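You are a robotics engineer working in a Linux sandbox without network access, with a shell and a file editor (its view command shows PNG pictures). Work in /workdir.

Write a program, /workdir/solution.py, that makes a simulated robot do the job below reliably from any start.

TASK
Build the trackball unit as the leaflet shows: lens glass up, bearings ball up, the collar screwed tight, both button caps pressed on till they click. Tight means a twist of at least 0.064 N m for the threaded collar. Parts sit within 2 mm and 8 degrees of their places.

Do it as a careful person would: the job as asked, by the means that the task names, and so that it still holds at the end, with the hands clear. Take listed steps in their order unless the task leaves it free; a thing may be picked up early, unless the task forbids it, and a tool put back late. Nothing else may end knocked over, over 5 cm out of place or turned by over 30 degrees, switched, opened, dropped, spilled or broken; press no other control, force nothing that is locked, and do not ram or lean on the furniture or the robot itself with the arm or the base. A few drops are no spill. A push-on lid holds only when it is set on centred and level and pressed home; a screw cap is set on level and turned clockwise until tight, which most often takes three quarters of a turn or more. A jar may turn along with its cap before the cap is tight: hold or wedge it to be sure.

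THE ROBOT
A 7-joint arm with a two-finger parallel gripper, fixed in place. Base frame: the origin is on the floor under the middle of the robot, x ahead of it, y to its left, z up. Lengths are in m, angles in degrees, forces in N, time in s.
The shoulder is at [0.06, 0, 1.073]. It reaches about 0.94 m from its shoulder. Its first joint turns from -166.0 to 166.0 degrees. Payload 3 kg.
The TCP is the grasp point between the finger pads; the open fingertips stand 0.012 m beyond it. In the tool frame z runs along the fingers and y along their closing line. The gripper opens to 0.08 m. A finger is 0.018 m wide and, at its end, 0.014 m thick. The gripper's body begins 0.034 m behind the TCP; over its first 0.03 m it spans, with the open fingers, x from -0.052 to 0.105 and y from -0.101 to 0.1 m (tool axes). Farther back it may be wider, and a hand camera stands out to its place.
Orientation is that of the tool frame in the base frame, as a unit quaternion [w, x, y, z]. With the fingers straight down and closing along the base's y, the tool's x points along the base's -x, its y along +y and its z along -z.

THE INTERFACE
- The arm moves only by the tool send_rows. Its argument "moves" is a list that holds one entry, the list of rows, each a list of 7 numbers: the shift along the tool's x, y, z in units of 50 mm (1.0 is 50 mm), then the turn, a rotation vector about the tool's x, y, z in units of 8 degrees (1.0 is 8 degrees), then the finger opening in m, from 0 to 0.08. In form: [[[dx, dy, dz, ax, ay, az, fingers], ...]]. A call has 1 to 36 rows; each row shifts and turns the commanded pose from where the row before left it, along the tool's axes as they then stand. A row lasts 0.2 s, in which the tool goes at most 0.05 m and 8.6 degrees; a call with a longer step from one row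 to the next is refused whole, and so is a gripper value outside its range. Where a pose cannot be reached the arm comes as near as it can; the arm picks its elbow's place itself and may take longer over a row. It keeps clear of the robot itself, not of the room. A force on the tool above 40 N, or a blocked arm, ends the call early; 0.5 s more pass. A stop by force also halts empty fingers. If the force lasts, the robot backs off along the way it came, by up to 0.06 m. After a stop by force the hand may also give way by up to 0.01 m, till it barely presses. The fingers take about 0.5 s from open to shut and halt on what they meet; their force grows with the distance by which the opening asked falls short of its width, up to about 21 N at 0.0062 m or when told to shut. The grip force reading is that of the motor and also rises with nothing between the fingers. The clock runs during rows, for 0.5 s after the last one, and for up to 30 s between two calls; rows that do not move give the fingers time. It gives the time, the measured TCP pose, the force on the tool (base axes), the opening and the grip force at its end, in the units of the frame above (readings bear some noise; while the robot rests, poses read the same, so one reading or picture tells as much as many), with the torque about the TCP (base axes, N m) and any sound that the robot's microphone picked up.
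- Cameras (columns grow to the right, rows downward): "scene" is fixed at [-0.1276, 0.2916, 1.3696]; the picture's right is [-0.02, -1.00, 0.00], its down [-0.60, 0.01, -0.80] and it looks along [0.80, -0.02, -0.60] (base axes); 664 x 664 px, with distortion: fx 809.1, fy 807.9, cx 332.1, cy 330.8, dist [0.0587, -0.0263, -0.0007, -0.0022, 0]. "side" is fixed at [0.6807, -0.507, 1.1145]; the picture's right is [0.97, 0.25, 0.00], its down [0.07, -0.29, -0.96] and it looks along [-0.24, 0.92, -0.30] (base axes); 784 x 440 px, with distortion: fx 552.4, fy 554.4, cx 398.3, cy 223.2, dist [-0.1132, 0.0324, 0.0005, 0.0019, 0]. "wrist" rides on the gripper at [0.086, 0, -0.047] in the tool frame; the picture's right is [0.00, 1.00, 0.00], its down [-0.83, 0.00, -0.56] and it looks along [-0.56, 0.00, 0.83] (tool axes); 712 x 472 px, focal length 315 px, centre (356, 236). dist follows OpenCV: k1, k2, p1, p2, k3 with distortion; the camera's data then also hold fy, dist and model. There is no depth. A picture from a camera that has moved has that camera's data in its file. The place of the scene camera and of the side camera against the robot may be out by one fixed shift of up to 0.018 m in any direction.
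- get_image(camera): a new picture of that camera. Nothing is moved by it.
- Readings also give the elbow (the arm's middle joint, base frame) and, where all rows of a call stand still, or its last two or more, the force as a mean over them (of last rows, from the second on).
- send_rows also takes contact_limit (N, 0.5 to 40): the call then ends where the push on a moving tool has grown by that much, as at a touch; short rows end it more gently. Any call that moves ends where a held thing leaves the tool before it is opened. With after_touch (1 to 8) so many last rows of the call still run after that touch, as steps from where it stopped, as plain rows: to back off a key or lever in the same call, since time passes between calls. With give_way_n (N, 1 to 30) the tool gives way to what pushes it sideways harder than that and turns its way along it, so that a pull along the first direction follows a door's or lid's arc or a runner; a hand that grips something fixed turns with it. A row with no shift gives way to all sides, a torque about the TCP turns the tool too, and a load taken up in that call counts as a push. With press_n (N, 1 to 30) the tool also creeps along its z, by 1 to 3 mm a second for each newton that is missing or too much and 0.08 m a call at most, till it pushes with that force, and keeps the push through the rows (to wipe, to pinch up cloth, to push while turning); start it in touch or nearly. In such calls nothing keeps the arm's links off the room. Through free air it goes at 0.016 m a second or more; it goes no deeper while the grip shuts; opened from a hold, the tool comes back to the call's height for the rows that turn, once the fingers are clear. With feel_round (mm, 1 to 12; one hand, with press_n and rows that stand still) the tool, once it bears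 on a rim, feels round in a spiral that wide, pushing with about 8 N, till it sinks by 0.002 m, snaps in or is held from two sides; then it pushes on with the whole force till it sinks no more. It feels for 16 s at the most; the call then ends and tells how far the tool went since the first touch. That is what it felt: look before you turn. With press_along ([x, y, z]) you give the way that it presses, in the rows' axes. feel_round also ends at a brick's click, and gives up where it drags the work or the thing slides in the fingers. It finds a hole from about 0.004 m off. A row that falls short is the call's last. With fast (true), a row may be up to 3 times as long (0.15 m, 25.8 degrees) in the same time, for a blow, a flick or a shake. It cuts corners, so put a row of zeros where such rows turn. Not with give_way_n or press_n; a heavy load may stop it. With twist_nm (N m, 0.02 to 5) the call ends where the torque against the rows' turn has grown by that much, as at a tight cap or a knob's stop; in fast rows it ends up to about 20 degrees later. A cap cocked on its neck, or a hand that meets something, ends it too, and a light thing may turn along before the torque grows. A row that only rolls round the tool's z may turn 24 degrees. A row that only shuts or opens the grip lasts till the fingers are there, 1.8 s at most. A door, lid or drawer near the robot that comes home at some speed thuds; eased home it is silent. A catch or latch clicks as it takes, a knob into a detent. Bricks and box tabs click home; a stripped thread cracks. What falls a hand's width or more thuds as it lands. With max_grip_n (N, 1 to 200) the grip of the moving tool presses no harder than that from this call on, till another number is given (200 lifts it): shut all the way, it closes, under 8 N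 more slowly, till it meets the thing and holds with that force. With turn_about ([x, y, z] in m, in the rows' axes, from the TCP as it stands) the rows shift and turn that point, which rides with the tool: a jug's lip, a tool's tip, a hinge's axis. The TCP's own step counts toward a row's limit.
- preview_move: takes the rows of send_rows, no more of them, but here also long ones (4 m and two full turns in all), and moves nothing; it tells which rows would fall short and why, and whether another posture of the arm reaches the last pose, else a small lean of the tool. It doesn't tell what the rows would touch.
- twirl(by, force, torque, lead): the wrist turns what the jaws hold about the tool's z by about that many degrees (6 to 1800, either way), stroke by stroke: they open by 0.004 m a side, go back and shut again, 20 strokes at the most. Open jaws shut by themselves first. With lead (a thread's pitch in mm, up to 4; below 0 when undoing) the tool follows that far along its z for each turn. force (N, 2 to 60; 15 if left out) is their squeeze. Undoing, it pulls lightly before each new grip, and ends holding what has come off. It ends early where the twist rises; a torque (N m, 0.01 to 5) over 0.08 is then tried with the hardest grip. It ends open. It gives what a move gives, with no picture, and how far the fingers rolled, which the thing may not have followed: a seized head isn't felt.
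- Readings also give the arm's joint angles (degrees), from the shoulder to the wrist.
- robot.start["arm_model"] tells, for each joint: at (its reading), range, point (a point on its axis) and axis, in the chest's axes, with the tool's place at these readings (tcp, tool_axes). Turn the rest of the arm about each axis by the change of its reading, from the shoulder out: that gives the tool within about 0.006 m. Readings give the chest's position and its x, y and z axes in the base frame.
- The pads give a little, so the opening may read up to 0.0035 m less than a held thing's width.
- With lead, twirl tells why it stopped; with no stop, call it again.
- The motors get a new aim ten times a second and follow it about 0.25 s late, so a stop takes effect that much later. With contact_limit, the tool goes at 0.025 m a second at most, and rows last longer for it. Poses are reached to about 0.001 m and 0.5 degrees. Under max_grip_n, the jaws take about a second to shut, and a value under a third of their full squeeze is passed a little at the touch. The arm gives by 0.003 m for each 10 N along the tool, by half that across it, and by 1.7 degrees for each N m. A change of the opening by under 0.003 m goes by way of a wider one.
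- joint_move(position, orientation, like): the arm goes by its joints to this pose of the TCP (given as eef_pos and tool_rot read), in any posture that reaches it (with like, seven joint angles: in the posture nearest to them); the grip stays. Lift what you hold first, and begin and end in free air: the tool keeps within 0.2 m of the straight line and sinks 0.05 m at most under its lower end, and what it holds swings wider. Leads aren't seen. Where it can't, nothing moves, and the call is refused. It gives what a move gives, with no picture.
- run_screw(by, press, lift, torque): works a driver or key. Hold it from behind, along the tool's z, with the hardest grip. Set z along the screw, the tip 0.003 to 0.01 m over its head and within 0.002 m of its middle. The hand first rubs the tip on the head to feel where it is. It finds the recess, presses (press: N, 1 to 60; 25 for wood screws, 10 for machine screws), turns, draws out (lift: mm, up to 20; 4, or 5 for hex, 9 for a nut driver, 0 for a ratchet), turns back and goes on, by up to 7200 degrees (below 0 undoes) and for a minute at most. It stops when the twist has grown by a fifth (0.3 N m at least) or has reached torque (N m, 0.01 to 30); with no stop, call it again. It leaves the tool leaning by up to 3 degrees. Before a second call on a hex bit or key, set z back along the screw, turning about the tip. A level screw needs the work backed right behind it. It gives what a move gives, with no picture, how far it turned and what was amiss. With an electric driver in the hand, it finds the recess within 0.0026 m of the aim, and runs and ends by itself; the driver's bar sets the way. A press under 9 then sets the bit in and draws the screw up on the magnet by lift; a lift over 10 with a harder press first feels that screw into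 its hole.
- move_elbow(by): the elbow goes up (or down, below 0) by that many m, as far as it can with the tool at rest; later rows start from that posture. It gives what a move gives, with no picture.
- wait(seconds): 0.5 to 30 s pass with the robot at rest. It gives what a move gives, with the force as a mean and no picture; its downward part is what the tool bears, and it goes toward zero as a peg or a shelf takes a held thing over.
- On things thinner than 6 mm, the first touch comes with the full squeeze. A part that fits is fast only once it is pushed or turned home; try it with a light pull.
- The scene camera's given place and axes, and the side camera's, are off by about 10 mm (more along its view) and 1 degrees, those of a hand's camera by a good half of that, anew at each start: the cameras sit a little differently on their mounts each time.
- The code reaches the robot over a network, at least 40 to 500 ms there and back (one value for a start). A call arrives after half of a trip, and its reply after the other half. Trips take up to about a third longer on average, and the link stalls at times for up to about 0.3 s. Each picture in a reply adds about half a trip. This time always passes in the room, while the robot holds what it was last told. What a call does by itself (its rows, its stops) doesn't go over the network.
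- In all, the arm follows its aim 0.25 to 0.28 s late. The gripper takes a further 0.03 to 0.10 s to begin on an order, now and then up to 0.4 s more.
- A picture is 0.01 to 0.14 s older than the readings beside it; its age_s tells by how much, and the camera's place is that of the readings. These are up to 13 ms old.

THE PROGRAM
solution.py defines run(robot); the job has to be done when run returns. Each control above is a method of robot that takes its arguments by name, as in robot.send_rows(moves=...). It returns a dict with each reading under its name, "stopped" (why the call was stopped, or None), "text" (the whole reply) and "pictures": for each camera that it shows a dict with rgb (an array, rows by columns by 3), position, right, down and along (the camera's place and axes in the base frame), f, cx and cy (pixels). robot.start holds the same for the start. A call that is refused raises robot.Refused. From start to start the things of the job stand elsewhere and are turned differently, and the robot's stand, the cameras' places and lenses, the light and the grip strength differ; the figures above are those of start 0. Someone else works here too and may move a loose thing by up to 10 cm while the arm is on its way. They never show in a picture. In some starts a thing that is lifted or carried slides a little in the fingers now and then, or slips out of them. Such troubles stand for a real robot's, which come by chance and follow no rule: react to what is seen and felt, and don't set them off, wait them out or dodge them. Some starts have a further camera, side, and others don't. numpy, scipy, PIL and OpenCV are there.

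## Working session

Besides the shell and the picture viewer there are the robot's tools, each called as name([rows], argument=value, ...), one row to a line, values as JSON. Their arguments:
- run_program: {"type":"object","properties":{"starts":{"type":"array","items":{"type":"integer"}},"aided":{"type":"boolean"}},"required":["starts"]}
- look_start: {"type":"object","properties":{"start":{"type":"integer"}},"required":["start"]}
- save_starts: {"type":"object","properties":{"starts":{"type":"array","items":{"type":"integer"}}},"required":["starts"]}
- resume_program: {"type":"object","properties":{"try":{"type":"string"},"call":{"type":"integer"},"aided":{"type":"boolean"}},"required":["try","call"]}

Start 0 reads:
time_s: 0.0
eef_pos: [0.5344, 0.0507, 1.0719]
tool_rot: [0.0, 0.0, 1.0, 0.0]
wrist_force: [0.2, 0.8, 0.5]
wrist_torque: [-0.02, -0.02, 0.01]
grip_width: 0.08
finger_force: 0.0
joint angles: [5.5, -12.0, 0.6, 131.9, 0.1, 60.1, 6.0]
elbow: [0.0756, 0.0001, 1.3986]
chest position: [0.0001, -0.0, 1.0729]
chest axes: [[1.0, 0.0, 0.0], [0.0, 1.0, 0.0], [0.0, 0.0, 1.0]]
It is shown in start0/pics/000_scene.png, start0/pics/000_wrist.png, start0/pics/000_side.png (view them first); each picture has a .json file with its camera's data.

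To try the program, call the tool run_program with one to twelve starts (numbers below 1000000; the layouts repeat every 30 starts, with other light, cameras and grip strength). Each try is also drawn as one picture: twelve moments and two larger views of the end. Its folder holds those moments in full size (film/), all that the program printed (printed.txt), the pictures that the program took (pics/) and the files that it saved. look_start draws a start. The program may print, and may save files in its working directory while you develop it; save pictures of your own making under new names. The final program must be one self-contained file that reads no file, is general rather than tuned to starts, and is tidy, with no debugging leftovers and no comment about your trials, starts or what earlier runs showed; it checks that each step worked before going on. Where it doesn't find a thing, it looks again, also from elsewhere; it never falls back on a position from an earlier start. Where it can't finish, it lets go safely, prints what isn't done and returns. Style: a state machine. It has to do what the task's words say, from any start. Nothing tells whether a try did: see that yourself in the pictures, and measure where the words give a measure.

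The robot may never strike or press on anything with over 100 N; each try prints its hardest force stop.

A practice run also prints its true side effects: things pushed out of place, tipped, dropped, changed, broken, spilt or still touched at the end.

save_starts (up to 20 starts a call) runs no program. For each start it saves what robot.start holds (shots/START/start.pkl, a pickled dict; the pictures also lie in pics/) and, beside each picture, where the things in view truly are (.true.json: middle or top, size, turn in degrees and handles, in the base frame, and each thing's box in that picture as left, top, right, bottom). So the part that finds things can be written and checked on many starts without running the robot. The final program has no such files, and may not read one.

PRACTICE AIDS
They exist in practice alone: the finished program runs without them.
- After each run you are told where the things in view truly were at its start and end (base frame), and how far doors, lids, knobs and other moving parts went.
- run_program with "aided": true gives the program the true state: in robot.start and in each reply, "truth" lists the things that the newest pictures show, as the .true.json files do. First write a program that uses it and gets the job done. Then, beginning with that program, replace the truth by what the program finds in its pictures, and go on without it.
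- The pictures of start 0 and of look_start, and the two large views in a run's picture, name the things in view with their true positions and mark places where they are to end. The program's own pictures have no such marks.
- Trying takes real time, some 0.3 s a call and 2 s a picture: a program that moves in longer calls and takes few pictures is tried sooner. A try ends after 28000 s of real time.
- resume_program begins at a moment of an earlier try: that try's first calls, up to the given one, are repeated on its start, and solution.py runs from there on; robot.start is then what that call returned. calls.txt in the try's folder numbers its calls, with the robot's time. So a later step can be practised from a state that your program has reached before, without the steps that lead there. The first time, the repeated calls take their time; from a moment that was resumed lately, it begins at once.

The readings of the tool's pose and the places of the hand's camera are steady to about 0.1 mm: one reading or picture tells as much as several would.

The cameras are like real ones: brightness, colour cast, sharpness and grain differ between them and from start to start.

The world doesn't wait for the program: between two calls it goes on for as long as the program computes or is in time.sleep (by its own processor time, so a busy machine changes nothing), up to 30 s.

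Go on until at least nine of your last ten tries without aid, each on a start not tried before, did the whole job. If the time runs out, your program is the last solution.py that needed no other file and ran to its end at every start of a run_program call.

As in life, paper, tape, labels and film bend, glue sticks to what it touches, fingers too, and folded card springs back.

```bash
cd /workdir; ls -laR . | head -50; for f in start0/pics/*.json; do echo $f; cat $f; echo; done; nproc; python3 -c "import cv2, scipy, numpy; print(cv2.__version__, scipy.__version__, numpy.__version__)"
```

```text
.:
total 16
drwxr-xr-x  4 agent agent 4096 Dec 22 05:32 .
drwxr-xr-x 22 root  root  4096 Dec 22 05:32 ..
drwxr-xr-x  2 agent agent 4096 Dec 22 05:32 pics
drwxr-xr-x  3 agent agent 4096 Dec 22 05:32 start0

./pics:
total 8
drwxr-xr-x 2 agent agent 4096 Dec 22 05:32 .
drwxr-xr-x 4 agent agent 4096 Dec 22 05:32 ..

./start0:
total 12
drwxr-xr-x 3 agent agent 4096 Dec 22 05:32 .
drwxr-xr-x 4 agent agent 4096 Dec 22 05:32 ..
drwxr-xr-x 2 agent agent 4096 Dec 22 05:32 pics

./start0/pics:
total 1392
drwxr-xr-x 2 agent agent   4096 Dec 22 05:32 .
drwxr-xr-x 3 agent agent   4096 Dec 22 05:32 ..
-rw-r--r-- 1 agent agent    278 Jan  1  1970 000_scene.json
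-rw-r--r-- 1 agent agent 545382 Jan  1  1970 000_scene.png
-rw-r--r-- 1 agent agent    275 Jan  1  1970 000_side.json
-rw-r--r-- 1 agent agent 406649 Jan  1  1970 000_side.png
-rw-r--r-- 1 agent agent    191 Jan  1  1970 000_wrist.json
-rw-r--r-- 1 agent agent 444282 Jan  1  1970 000_wrist.png
start0/pics/000_scene.json
{"position": [-0.1276, 0.2916, 1.3696], "right": [-0.0248, -0.9997, 0.0], "down": [-0.5968, 0.0148, -0.8022], "along": [0.802, -0.0199, -0.597], "f": 809.1, "cx": 332.1, "cy": 330.8, "fy": 807.9, "dist": [0.0587, -0.0263, -0.0007, -0.0022, 0], "model": "radial", "age_s": 0.123}
start0/pics/000_side.json
{"position": [0.6807, -0.507, 1.1145], "right": [0.9674, 0.2531, 0.0], "down": [0.0749, -0.2863, -0.9552], "along": [-0.2418, 0.9241, -0.2959], "f": 552.4, "cx": 398.3, "cy": 223.2, "fy": 554.4, "dist": [-0.1132, 0.0324, 0.0005, 0.0019, 0], "model": "radial", "age_s": 0.118}
start0/pics/000_wrist.json
{"position": [0.449, 0.0506, 1.1193], "right": [-0.0002, 1.0, 0.0002], "down": [0.8264, -0.0, 0.5631], "along": [0.5631, 0.0003, -0.8264], "f": 315.4, "cx": 356.0, "cy": 236.0, "age_s": 0.04}
2
4.12.0 1.16.1 2.3.5
```

View /workdir/start0/pics/000_scene.png

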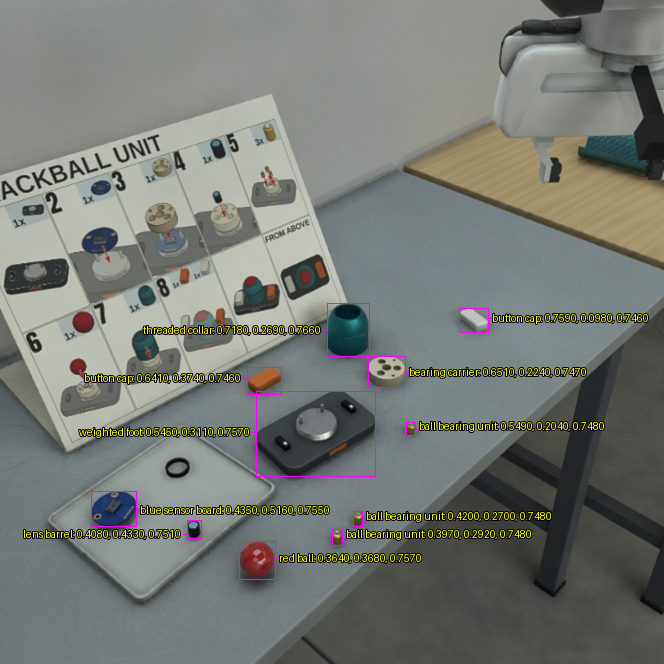

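View /workdir/start0/pics/000_wrist.png

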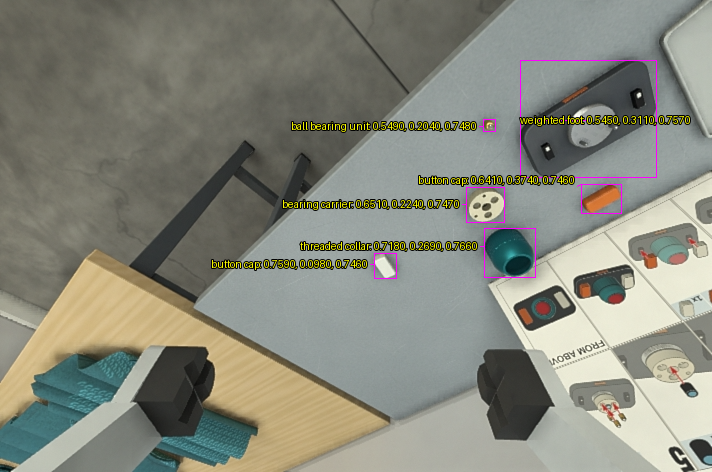

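View /workdir/start0/pics/000_side.png

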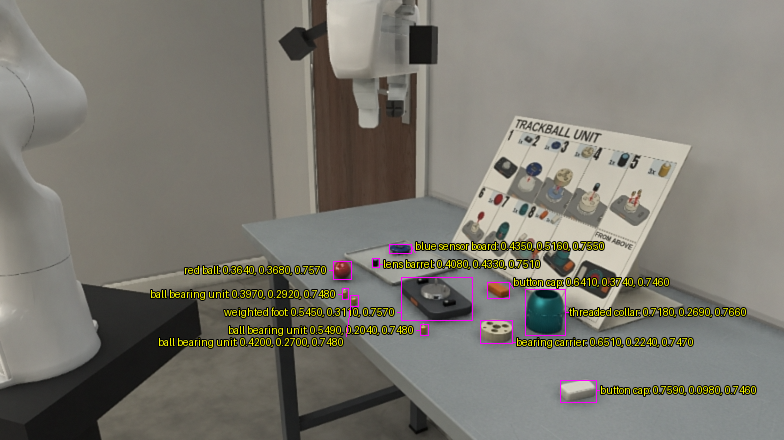

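save_starts(starts=[0,1,2,3,4,5,6,7,8,9,10,11,12,13,14,15,16,17,18,19])

```text
shots/0: start.pkl, pics/000_scene.true.json, pics/000_wrist.true.json, pics/000_side.true.json
shots/1: start.pkl, pics/000_scene.true.json, pics/000_wrist.true.json, pics/000_side.true.json
shots/2: start.pkl, pics/000_scene.true.json, pics/000_wrist.true.json, pics/000_side.true.json
shots/3: start.pkl, pics/000_scene.true.json, pics/000_wrist.true.json, pics/000_side.true.json
shots/4: start.pkl, pics/000_scene.true.json, pics/000_wrist.true.json, pics/000_side.true.json
shots/5: start.pkl, pics/000_scene.true.json, pics/000_wrist.true.json, pics/000_side.true.json
shots/6: start.pkl, pics/000_scene.true.json, pics/000_wrist.true.json, pics/000_side.true.json
shots/7: start.pkl, pics/000_scene.true.json, pics/000_wrist.true.json, pics/000_side.true.json
shots/8: start.pkl, pics/000_scene.true.json, pics/000_wrist.true.json, pics/000_side.true.json
shots/9: start.pkl, pics/000_scene.true.json, pics/000_wrist.true.json, pics/000_side.true.json
shots/10: start.pkl, pics/000_scene.true.json, pics/000_wrist.true.json, pics/000_side.true.json
shots/11: start.pkl, pics/000_scene.true.json, pics/000_wrist.true.json, pics/000_side.true.json
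shots/12: start.pkl, pics/000_scene.true.json, pics/000_wrist.true.json, pics/000_side.true.json
shots/13: start.pkl, pics/000_scene.true.json, pics/000_wrist.true.json, pics/000_side.true.json
shots/14: start.pkl, pics/000_scene.true.json, pics/000_wrist.true.json, pics/000_side.true.json
shots/15: start.pkl, pics/000_scene.true.json, pics/000_wrist.true.json, pics/000_side.true.json
shots/16: start.pkl, pics/000_scene.true.json, pics/000_wrist.true.json, pics/000_side.true.json
shots/17: start.pkl, pics/000_scene.true.json, pics/000_wrist.true.json, pics/000_side.true.json
shots/18: start.pkl, pics/000_scene.true.json, pics/000_wrist.true.json, pics/000_side.true.json
shots/19: start.pkl, pics/000_scene.true.json, pics/000_wrist.true.json, pics/000_side.true.json
```

```bash
cd /workdir; ls shots/0 shots/0/pics; cat shots/0/pics/000_scene.true.json; echo; python3 -c "
import pickle
d=pickle.load(open('shots/0/start.pkl','rb'))
for k,v in d.items():
    if k=='pictures':
        for c,p in v.items(): print(c,{a:(b if a!='rgb' else b.shape) for a,b in p.items()})
    else: print(k,':',v)
"
```

```text
shots/0:
pics
start.pkl

shots/0/pics:
000_scene.json
000_scene.png
000_scene.true.json
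000_side.json
000_side.png
000_side.true.json
000_wrist.json
000_wrist.png
000_wrist.true.json
{"time_s": 0.0, "things": [{"name": "weighted foot", "centre": [0.545, 0.311, 0.757], "size": [0.128, 0.076, 0.035], "yaw": -52.0, "tilt": 0, "foot_top_z": [0.74, 0.775], "box": [256, 391, 375, 476]}, {"name": "blue sensor board", "centre": [0.435, 0.516, 0.755], "size": [0.044, 0.044, 0.005], "yaw": -22.0, "tilt": 0, "foot_top_z": [0.753, 0.758], "box": [91, 491, 136, 526]}, {"name": "bearing carrier", "centre": [0.651, 0.224, 0.747], "size": [0.044, 0.044, 0.014], "yaw": 173.0, "tilt": 0, "foot_top_z": [0.74, 0.754], "box": [368, 356, 405, 387]}, {"name": "lens barrel", "centre": [0.408, 0.433, 0.751], "size": [0.012, 0.012, 0.014], "yaw": 70.0, "tilt": 0, "foot_top_z": [0.744, 0.757], "box": [187, 520, 201, 538]}, {"name": "ball bearing unit", "centre": [0.397, 0.292, 0.748], "size": [0.01, 0.01, 0.016], "yaw": -163.0, "tilt": 0, "foot_top_z": [0.74, 0.756], "box": [332, 529, 342, 545]}, {"name": "ball bearing unit", "centre": [0.549, 0.204, 0.748], "size": [0.01, 0.01, 0.016], "yaw": 12.0, "tilt": 0, "foot_top_z": [0.74, 0.756], "box": [406, 422, 415, 435]}, {"name": "ball bearing unit", "centre": [0.42, 0.27, 0.748], "size": [0.01, 0.01, 0.016], "yaw": 105.0, "tilt": 0, "foot_top_z": [0.74, 0.756], "box": [353, 511, 362, 526]}, {"name": "red ball", "centre": [0.364, 0.368, 0.757], "size": [0.034, 0.034, 0.034], "yaw": 116.0, "tilt": 0, "foot_top_z": [0.74, 0.774], "box": [239, 541, 275, 579]}, {"name": "threaded collar", "centre": [0.718, 0.269, 0.766], "size": [0.054, 0.054, 0.052], "yaw": 57.0, "tilt": 0, "foot_top_z": [0.74, 0.792], "box": [327, 303, 369, 356]}, {"name": "button cap", "centre": [0.759, 0.098, 0.746], "size": [0.02, 0.04, 0.012], "yaw": -60.0, "tilt": 0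, "foot_top_z": [0.74, 0.752], "box": [459, 308, 488, 332]}, {"name": "button cap", "centre": [0.641, 0.374, 0.746], "size": [0.02, 0.04, 0.012], "yaw": 42.0, "tilt": 0, "foot_top_z": [0.74, 0.752], "box": [247, 367, 281, 394]}]}
stopped : None
text : time_s: 0.0
eef_pos: [0.5344, 0.0507, 1.0719]
tool_rot: [0.0, 0.0, 1.0, 0.0]
wrist_force: [0.2, 0.8, 0.5]
wrist_torque: [-0.02, -0.02, 0.01]
grip_width: 0.08
finger_force: 0.0
joint angles: [5.5, -12.0, 0.6, 131.9, 0.1, 60.1, 6.0]
elbow: [0.0756, 0.0001, 1.3986]
chest position: [0.0001, -0.0, 1.0729]
chest axes: [[1.0, 0.0, 0.0], [0.0, 1.0, 0.0], [0.0, 0.0, 1.0]]
time_s : 0.0
eef_pos : [0.5344, 0.0507, 1.0719]
tool_rot : [0.0, 0.0, 1.0, 0.0]
wrist_force : [0.2, 0.8, 0.5]
wrist_torque : [-0.02, -0.02, 0.01]
grip_width : 0.08
finger_force : 0.0
joint angles : [5.5, -12.0, 0.6, 131.9, 0.1, 60.1, 6.0]
elbow : [0.0756, 0.0001, 1.3986]
chest position : [0.0001, -0.0, 1.0729]
chest axes : [[1.0, 0.0, 0.0], [0.0, 1.0, 0.0], [0.0, 0.0, 1.0]]
scene {'position': array([-0.1276,  0.2916,  1.3696]), 'right': array([-0.0248, -0.9997,  0.    ]), 'down': array([-0.5968,  0.0148, -0.8022]), 'along': array([ 0.802 , -0.0199, -0.597 ]), 'f': 809.1, 'cx': 332.1, 'cy': 330.8, 'fy': 807.9, 'dist': array([ 0.0587, -0.0263, -0.0007, -0.0022,  0.    ]), 'model': 'radial', 'age_s': 0.123, 'rgb': (664, 664, 3)}
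wrist {'position': array([0.449 , 0.0506, 1.1193]), 'right': array([-2.e-04,  1.e+00,  2.e-04]), 'down': array([ 0.8264, -0.    ,  0.5631]), 'along': array([ 5.631e-01,  3.000e-04, -8.264e-01]), 'f': 315.4, 'cx': 356.0, 'cy': 236.0, 'age_s': 0.04, 'rgb': (472, 712, 3)}
side {'position': array([ 0.6807, -0.507 ,  1.1145]), 'right': array([0.9674, 0.2531, 0.    ]), 'down': array([ 0.0749, -0.2863, -0.9552]), 'along': array([-0.2418,  0.9241, -0.2959]), 'f': 552.4, 'cx': 398.3, 'cy': 223.2, 'fy': 554.4, 'dist': array([-0.1132,  0.0324,  0.0005,  0.0019,  0.    ]), 'model': 'radial', 'age_s': 0.118, 'rgb': (440, 784, 3)}
arm_model : {'at': [5.5, -11.96, 0.56, 131.89, 0.13, 60.06, 5.98], 'range': [[-164.0, 164.0], [-99.0, 99.0], [-164.0, 164.0], [6.0, 174.0], [-164.0, 164.0], [-33.0, 179.0], [-209.0, 119.0]], 'point': [[0.06, 0.0, 0.0], [0.06, 0.0, 0.0], [-0.0052, -0.0063, 0.3091], [0.0751, 0.0023, 0.3262], [0.447, 0.0414, 0.2061], [0.447, 0.0414, 0.2061], [0.5345, 0.0506, 0.0991]], 'axis': [[0.0, 0.0, 1.0], [-0.0959, 0.9954, 0.0], [-0.2062, -0.0199, 0.9783], [-0.1053, 0.9944, -0.002], [0.8619, 0.0903, -0.4991], [-0.1042, 0.9946, -0.0001], [0.0001, -0.0001, -1.0]], 'slides': [False, False, False, False, False, False, False], 'tcp': [0.5345, 0.0506, -0.0009], 'tool_axes': [[-1.0, 0.0, -0.0001], [0.0, 1.0, -0.0001], [0.0001, -0.0001, -1.0]]}
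```

save_starts(starts=[20,21,22,23,24,25,26,27,28,29])

```text
shots/20: start.pkl, pics/000_scene.true.json, pics/000_wrist.true.json, pics/000_side.true.json
shots/21: start.pkl, pics/000_scene.true.json, pics/000_wrist.true.json, pics/000_side.true.json
shots/22: start.pkl, pics/000_scene.true.json, pics/000_wrist.true.json, pics/000_side.true.json
shots/23: start.pkl, pics/000_scene.true.json, pics/000_wrist.true.json, pics/000_side.true.json
shots/24: start.pkl, pics/000_scene.true.json, pics/000_wrist.true.json, pics/000_side.true.json
shots/25: start.pkl, pics/000_scene.true.json, pics/000_wrist.true.json, pics/000_side.true.json
shots/26: start.pkl, pics/000_scene.true.json, pics/000_wrist.true.json, pics/000_side.true.json
shots/27: start.pkl, pics/000_scene.true.json, pics/000_wrist.true.json, pics/000_side.true.json
shots/28: start.pkl, pics/000_scene.true.json, pics/000_wrist.true.json, pics/000_side.true.json
shots/29: start.pkl, pics/000_scene.true.json, pics/000_wrist.true.json, pics/000_side.true.json
```

```bash
cd /workdir; mkdir -p tmp; cat > tmp/mont.py <<'E'
import cv2, numpy as np, sys
for k in range(5):
    ims=[]
    for s in range(6*k,6*k+6):
        im=cv2.imread(f'shots/{s}/pics/000_scene.png')
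        im=cv2.resize(im,(664,664))
        cv2.putText(im,str(s),(10,30),0,1,(0,0,255),2)
        ims.append(im)
    cv2.imwrite(f'tmp/m{k}.png',np.vstack([np.hstack(ims[:3]),np.hstack(ims[3:])]))
E
python3 tmp/mont.py; python3 - <<'E'
import json,pickle
for s in range(30):
    d=pickle.load(open(f'/workdir/shots/{s}/start.pkl','rb'))
    print(s,d['eef_pos'],d['tool_rot'],{c:(p['rgb'].shape[:2],round(p['f']),p['position'].round(2).tolist()) for c,p in d['pictures'].items()})
E
```

```text
0 [0.5344, 0.0507, 1.0719] [0.0, 0.0, 1.0, 0.0] {'scene': ((664, 664), 809, [-0.13, 0.29, 1.37]), 'wrist': ((472, 712), 315, [0.45, 0.05, 1.12]), 'side': ((440, 784), 552, [0.68, -0.51, 1.11])}
1 [0.4512, 0.2511, 1.0412] [0.0, 0.0, 1.0, 0.0] {'scene': ((664, 664), 864, [0.64, -0.08, 1.45]), 'wrist': ((472, 712), 315, [0.37, 0.25, 1.09]), 'side': ((440, 784), 546, [-0.18, 0.65, 1.13])}
2 [0.4799, 0.0159, 1.032] [0.0, 0.0, 1.0, 0.0] {'scene': ((664, 664), 878, [-0.63, 0.76, 2.02]), 'wrist': ((472, 712), 315, [0.39, 0.02, 1.08]), 'side': ((440, 784), 552, [-0.28, 0.75, 1.12])}
3 [0.3073, 0.4574, 1.0626] [0.0, 0.0, 1.0, 0.0] {'scene': ((664, 664), 668, [0.59, -0.29, 1.43]), 'wrist': ((472, 712), 315, [0.22, 0.46, 1.11]), 'side': ((440, 784), 552, [-0.3, 0.68, 1.14])}
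4 [0.3793, 0.3572, 1.0722] [0.0, 0.0, 1.0, 0.0] {'scene': ((664, 664), 762, [0.7, -0.26, 1.55]), 'wrist': ((472, 712), 315, [0.29, 0.36, 1.12]), 'side': ((440, 784), 552, [-0.4, 0.42, 1.21])}
5 [0.4646, 0.091, 1.0021] [0.0, 0.0, 1.0, 0.0] {'scene': ((664, 664), 808, [0.93, 0.27, 1.6]), 'wrist': ((472, 712), 315, [0.38, 0.09, 1.05]), 'side': ((440, 784), 552, [1.07, -0.12, 1.07])}
6 [0.2137, 0.4232, 1.0682] [0.0, 0.0, 1.0, 0.0] {'scene': ((664, 664), 644, [0.63, -0.07, 1.59]), 'wrist': ((472, 712), 315, [0.13, 0.42, 1.12]), 'side': ((440, 784), 552, [-0.35, 0.75, 1.15])}
7 [0.509, -0.0303, 1.0829] [0.0, 0.0, 1.0, 0.0] {'scene': ((664, 664), 878, [0.84, -0.39, 1.78]), 'wrist': ((472, 712), 315, [0.42, -0.03, 1.13]), 'side': ((440, 784), 552, [-0.29, 0.45, 1.26])}
8 [0.3719, 0.3969, 1.0838] [0.0, 0.0, 1.0, 0.0] {'scene': ((664, 664), 878, [0.87, -0.41, 1.72]), 'wrist': ((472, 712), 315, [0.29, 0.4, 1.13]), 'side': ((440, 784), 542, [-0.22, 0.89, 1.12])}
9 [0.4504, -0.1803, 1.0636] [0.0, 0.0, 1.0, 0.0] {'scene': ((664, 664), 750, [0.47, -0.76, 1.08]), 'wrist': ((472, 712), 315, [0.36, -0.18, 1.11]), 'side': ((440, 784), 552, [0.43, 0.84, 1.08])}
10 [0.4029, 0.3075, 1.0683] [0.0, 0.0, 1.0, 0.0] {'scene': ((664, 664), 878, [0.81, -0.39, 1.54]), 'wrist': ((472, 712), 315, [0.32, 0.31, 1.12]), 'side': ((440, 784), 552, [-0.32, 0.63, 1.07])}
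11 [0.4529, 0.0313, 1.0823] [0.0, 0.0, 1.0, 0.0] {'scene': ((664, 664), 688, [0.82, -0.18, 1.35]), 'wrist': ((472, 712), 315, [0.37, 0.03, 1.13]), 'side': ((440, 784), 552, [-0.23, 0.78, 1.1])}
12 [0.4809, 0.0642, 0.9816] [0.0, 0.0, 1.0, 0.0] {'scene': ((664, 664), 878, [0.55, -0.39, 1.14]), 'wrist': ((472, 712), 315, [0.4, 0.06, 1.03]), 'side': ((440, 784), 552, [-0.21, 0.64, 1.18])}
13 [0.4287, 0.1158, 1.0426] [0.0, 0.0, 1.0, 0.0] {'scene': ((664, 664), 678, [-0.13, 0.67, 1.32]), 'wrist': ((472, 712), 315, [0.34, 0.12, 1.09]), 'side': ((440, 784), 552, [0.59, -0.4, 1.22])}
14 [0.2801, -0.3354, 1.0129] [0.0, 0.0, 1.0, 0.0] {'scene': ((664, 664), 830, [0.32, -0.67, 1.45]), 'wrist': ((472, 712), 315, [0.19, -0.34, 1.06]), 'side': ((440, 784), 552, [0.53, 0.7, 1.19])}
15 [0.3916, 0.4002, 1.0144] [0.0, 0.0, 1.0, 0.0] {'scene': ((664, 664), 868, [0.52, -0.16, 1.55]), 'wrist': ((472, 712), 315, [0.31, 0.4, 1.06]), 'side': ((440, 784), 532, [-0.08, 0.76, 1.23])}
16 [0.4093, 0.382, 0.9963] [0.0, 0.0, 1.0, 0.0] {'scene': ((664, 664), 745, [-0.25, 0.75, 1.41]), 'wrist': ((472, 712), 315, [0.32, 0.38, 1.04]), 'side': ((440, 784), 552, [0.47, -0.35, 1.24])}
17 [0.2393, 0.3183, 0.9902] [0.0, 0.0, 1.0, 0.0] {'scene': ((664, 664), 736, [-0.17, 0.77, 1.04]), 'wrist': ((472, 712), 315, [0.15, 0.32, 1.04]), 'side': ((440, 784), 552, [0.93, -0.32, 1.04])}
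18 [0.3906, 0.1446, 0.9833] [0.0, 0.0, 1.0, 0.0] {'scene': ((664, 664), 759, [0.65, -0.21, 1.5]), 'wrist': ((472, 712), 315, [0.3, 0.14, 1.03]), 'side': ((440, 784), 552, [-0.37, 0.65, 1.17])}
19 [0.0884, 0.4601, 1.001] [0.0, 0.0, 1.0, 0.0] {'scene': ((664, 664), 668, [0.52, -0.1, 1.59]), 'wrist': ((472, 712), 315, [0.0, 0.46, 1.05]), 'side': ((440, 784), 552, [0.4, -0.44, 1.13])}
20 [0.5466, 0.0758, 1.0288] [0.0, 0.0, 1.0, 0.0] {'scene': ((664, 664), 722, [0.86, -0.34, 1.4]), 'wrist': ((472, 712), 315, [0.46, 0.08, 1.08]), 'side': ((440, 784), 552, [-0.26, 0.27, 1.15])}
21 [0.4179, 0.0647, 1.0642] [0.0, 0.0, 1.0, 0.0] {'scene': ((664, 664), 697, [-0.3, 0.69, 1.07]), 'wrist': ((472, 712), 315, [0.33, 0.06, 1.11]), 'side': ((440, 784), 552, [0.87, -0.73, 1.17])}
22 [0.0451, 0.4014, 1.0721] [0.0, 0.0, 1.0, 0.0] {'scene': ((664, 664), 713, [-0.28, 0.76, 1.19]), 'wrist': ((472, 712), 315, [-0.04, 0.4, 1.12]), 'side': ((440, 784), 525, [0.58, -0.44, 1.23])}
23 [0.4092, 0.3623, 1.0738] [0.0, 0.0, 1.0, 0.0] {'scene': ((664, 664), 853, [0.6, 0.52, 1.64]), 'wrist': ((472, 712), 315, [0.32, 0.36, 1.12]), 'side': ((440, 784), 547, [0.44, -0.33, 1.15])}
24 [0.5518, -0.0316, 1.0554] [0.0, 0.0, 1.0, 0.0] {'scene': ((664, 664), 631, [-0.25, 0.46, 1.39]), 'wrist': ((472, 712), 315, [0.47, -0.03, 1.1]), 'side': ((440, 784), 552, [0.88, -0.35, 1.11])}
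25 [0.4503, 0.1332, 1.0005] [0.0, 0.0, 1.0, 0.0] {'scene': ((664, 664), 831, [0.87, -0.38, 1.1]), 'wrist': ((472, 712), 315, [0.36, 0.13, 1.05]), 'side': ((440, 784), 552, [-0.33, 0.5, 1.04])}
26 [0.4162, 0.2491, 1.0458] [0.0, 0.0, 1.0, 0.0] {'scene': ((664, 664), 785, [-0.18, 0.38, 1.43]), 'wrist': ((472, 712), 315, [0.33, 0.25, 1.09]), 'side': ((440, 784), 552, [0.64, -0.4, 1.16])}
27 [0.3644, 0.3147, 1.0455] [0.0, 0.0, 1.0, 0.0] {'scene': ((664, 664), 876, [-0.4, 0.58, 1.45]), 'wrist': ((472, 712), 315, [0.28, 0.31, 1.09]), 'side': ((440, 784), 552, [0.51, -0.31, 1.15])}
28 [0.4268, 0.2304, 1.0405] [0.0, 0.0, 1.0, 0.0] {'scene': ((664, 664), 773, [0.57, -0.39, 1.32]), 'wrist': ((472, 712), 315, [0.34, 0.23, 1.09]), 'side': ((440, 784), 543, [-0.06, 0.81, 1.05])}
29 [0.4276, 0.1862, 1.0711] [0.0, 0.0, 1.0, 0.0] {'scene': ((664, 664), 643, [-0.15, 0.46, 1.46]), 'wrist': ((472, 712), 315, [0.34, 0.19, 1.12]), 'side': ((440, 784), 552, [0.81, -0.33, 1.13])}
```

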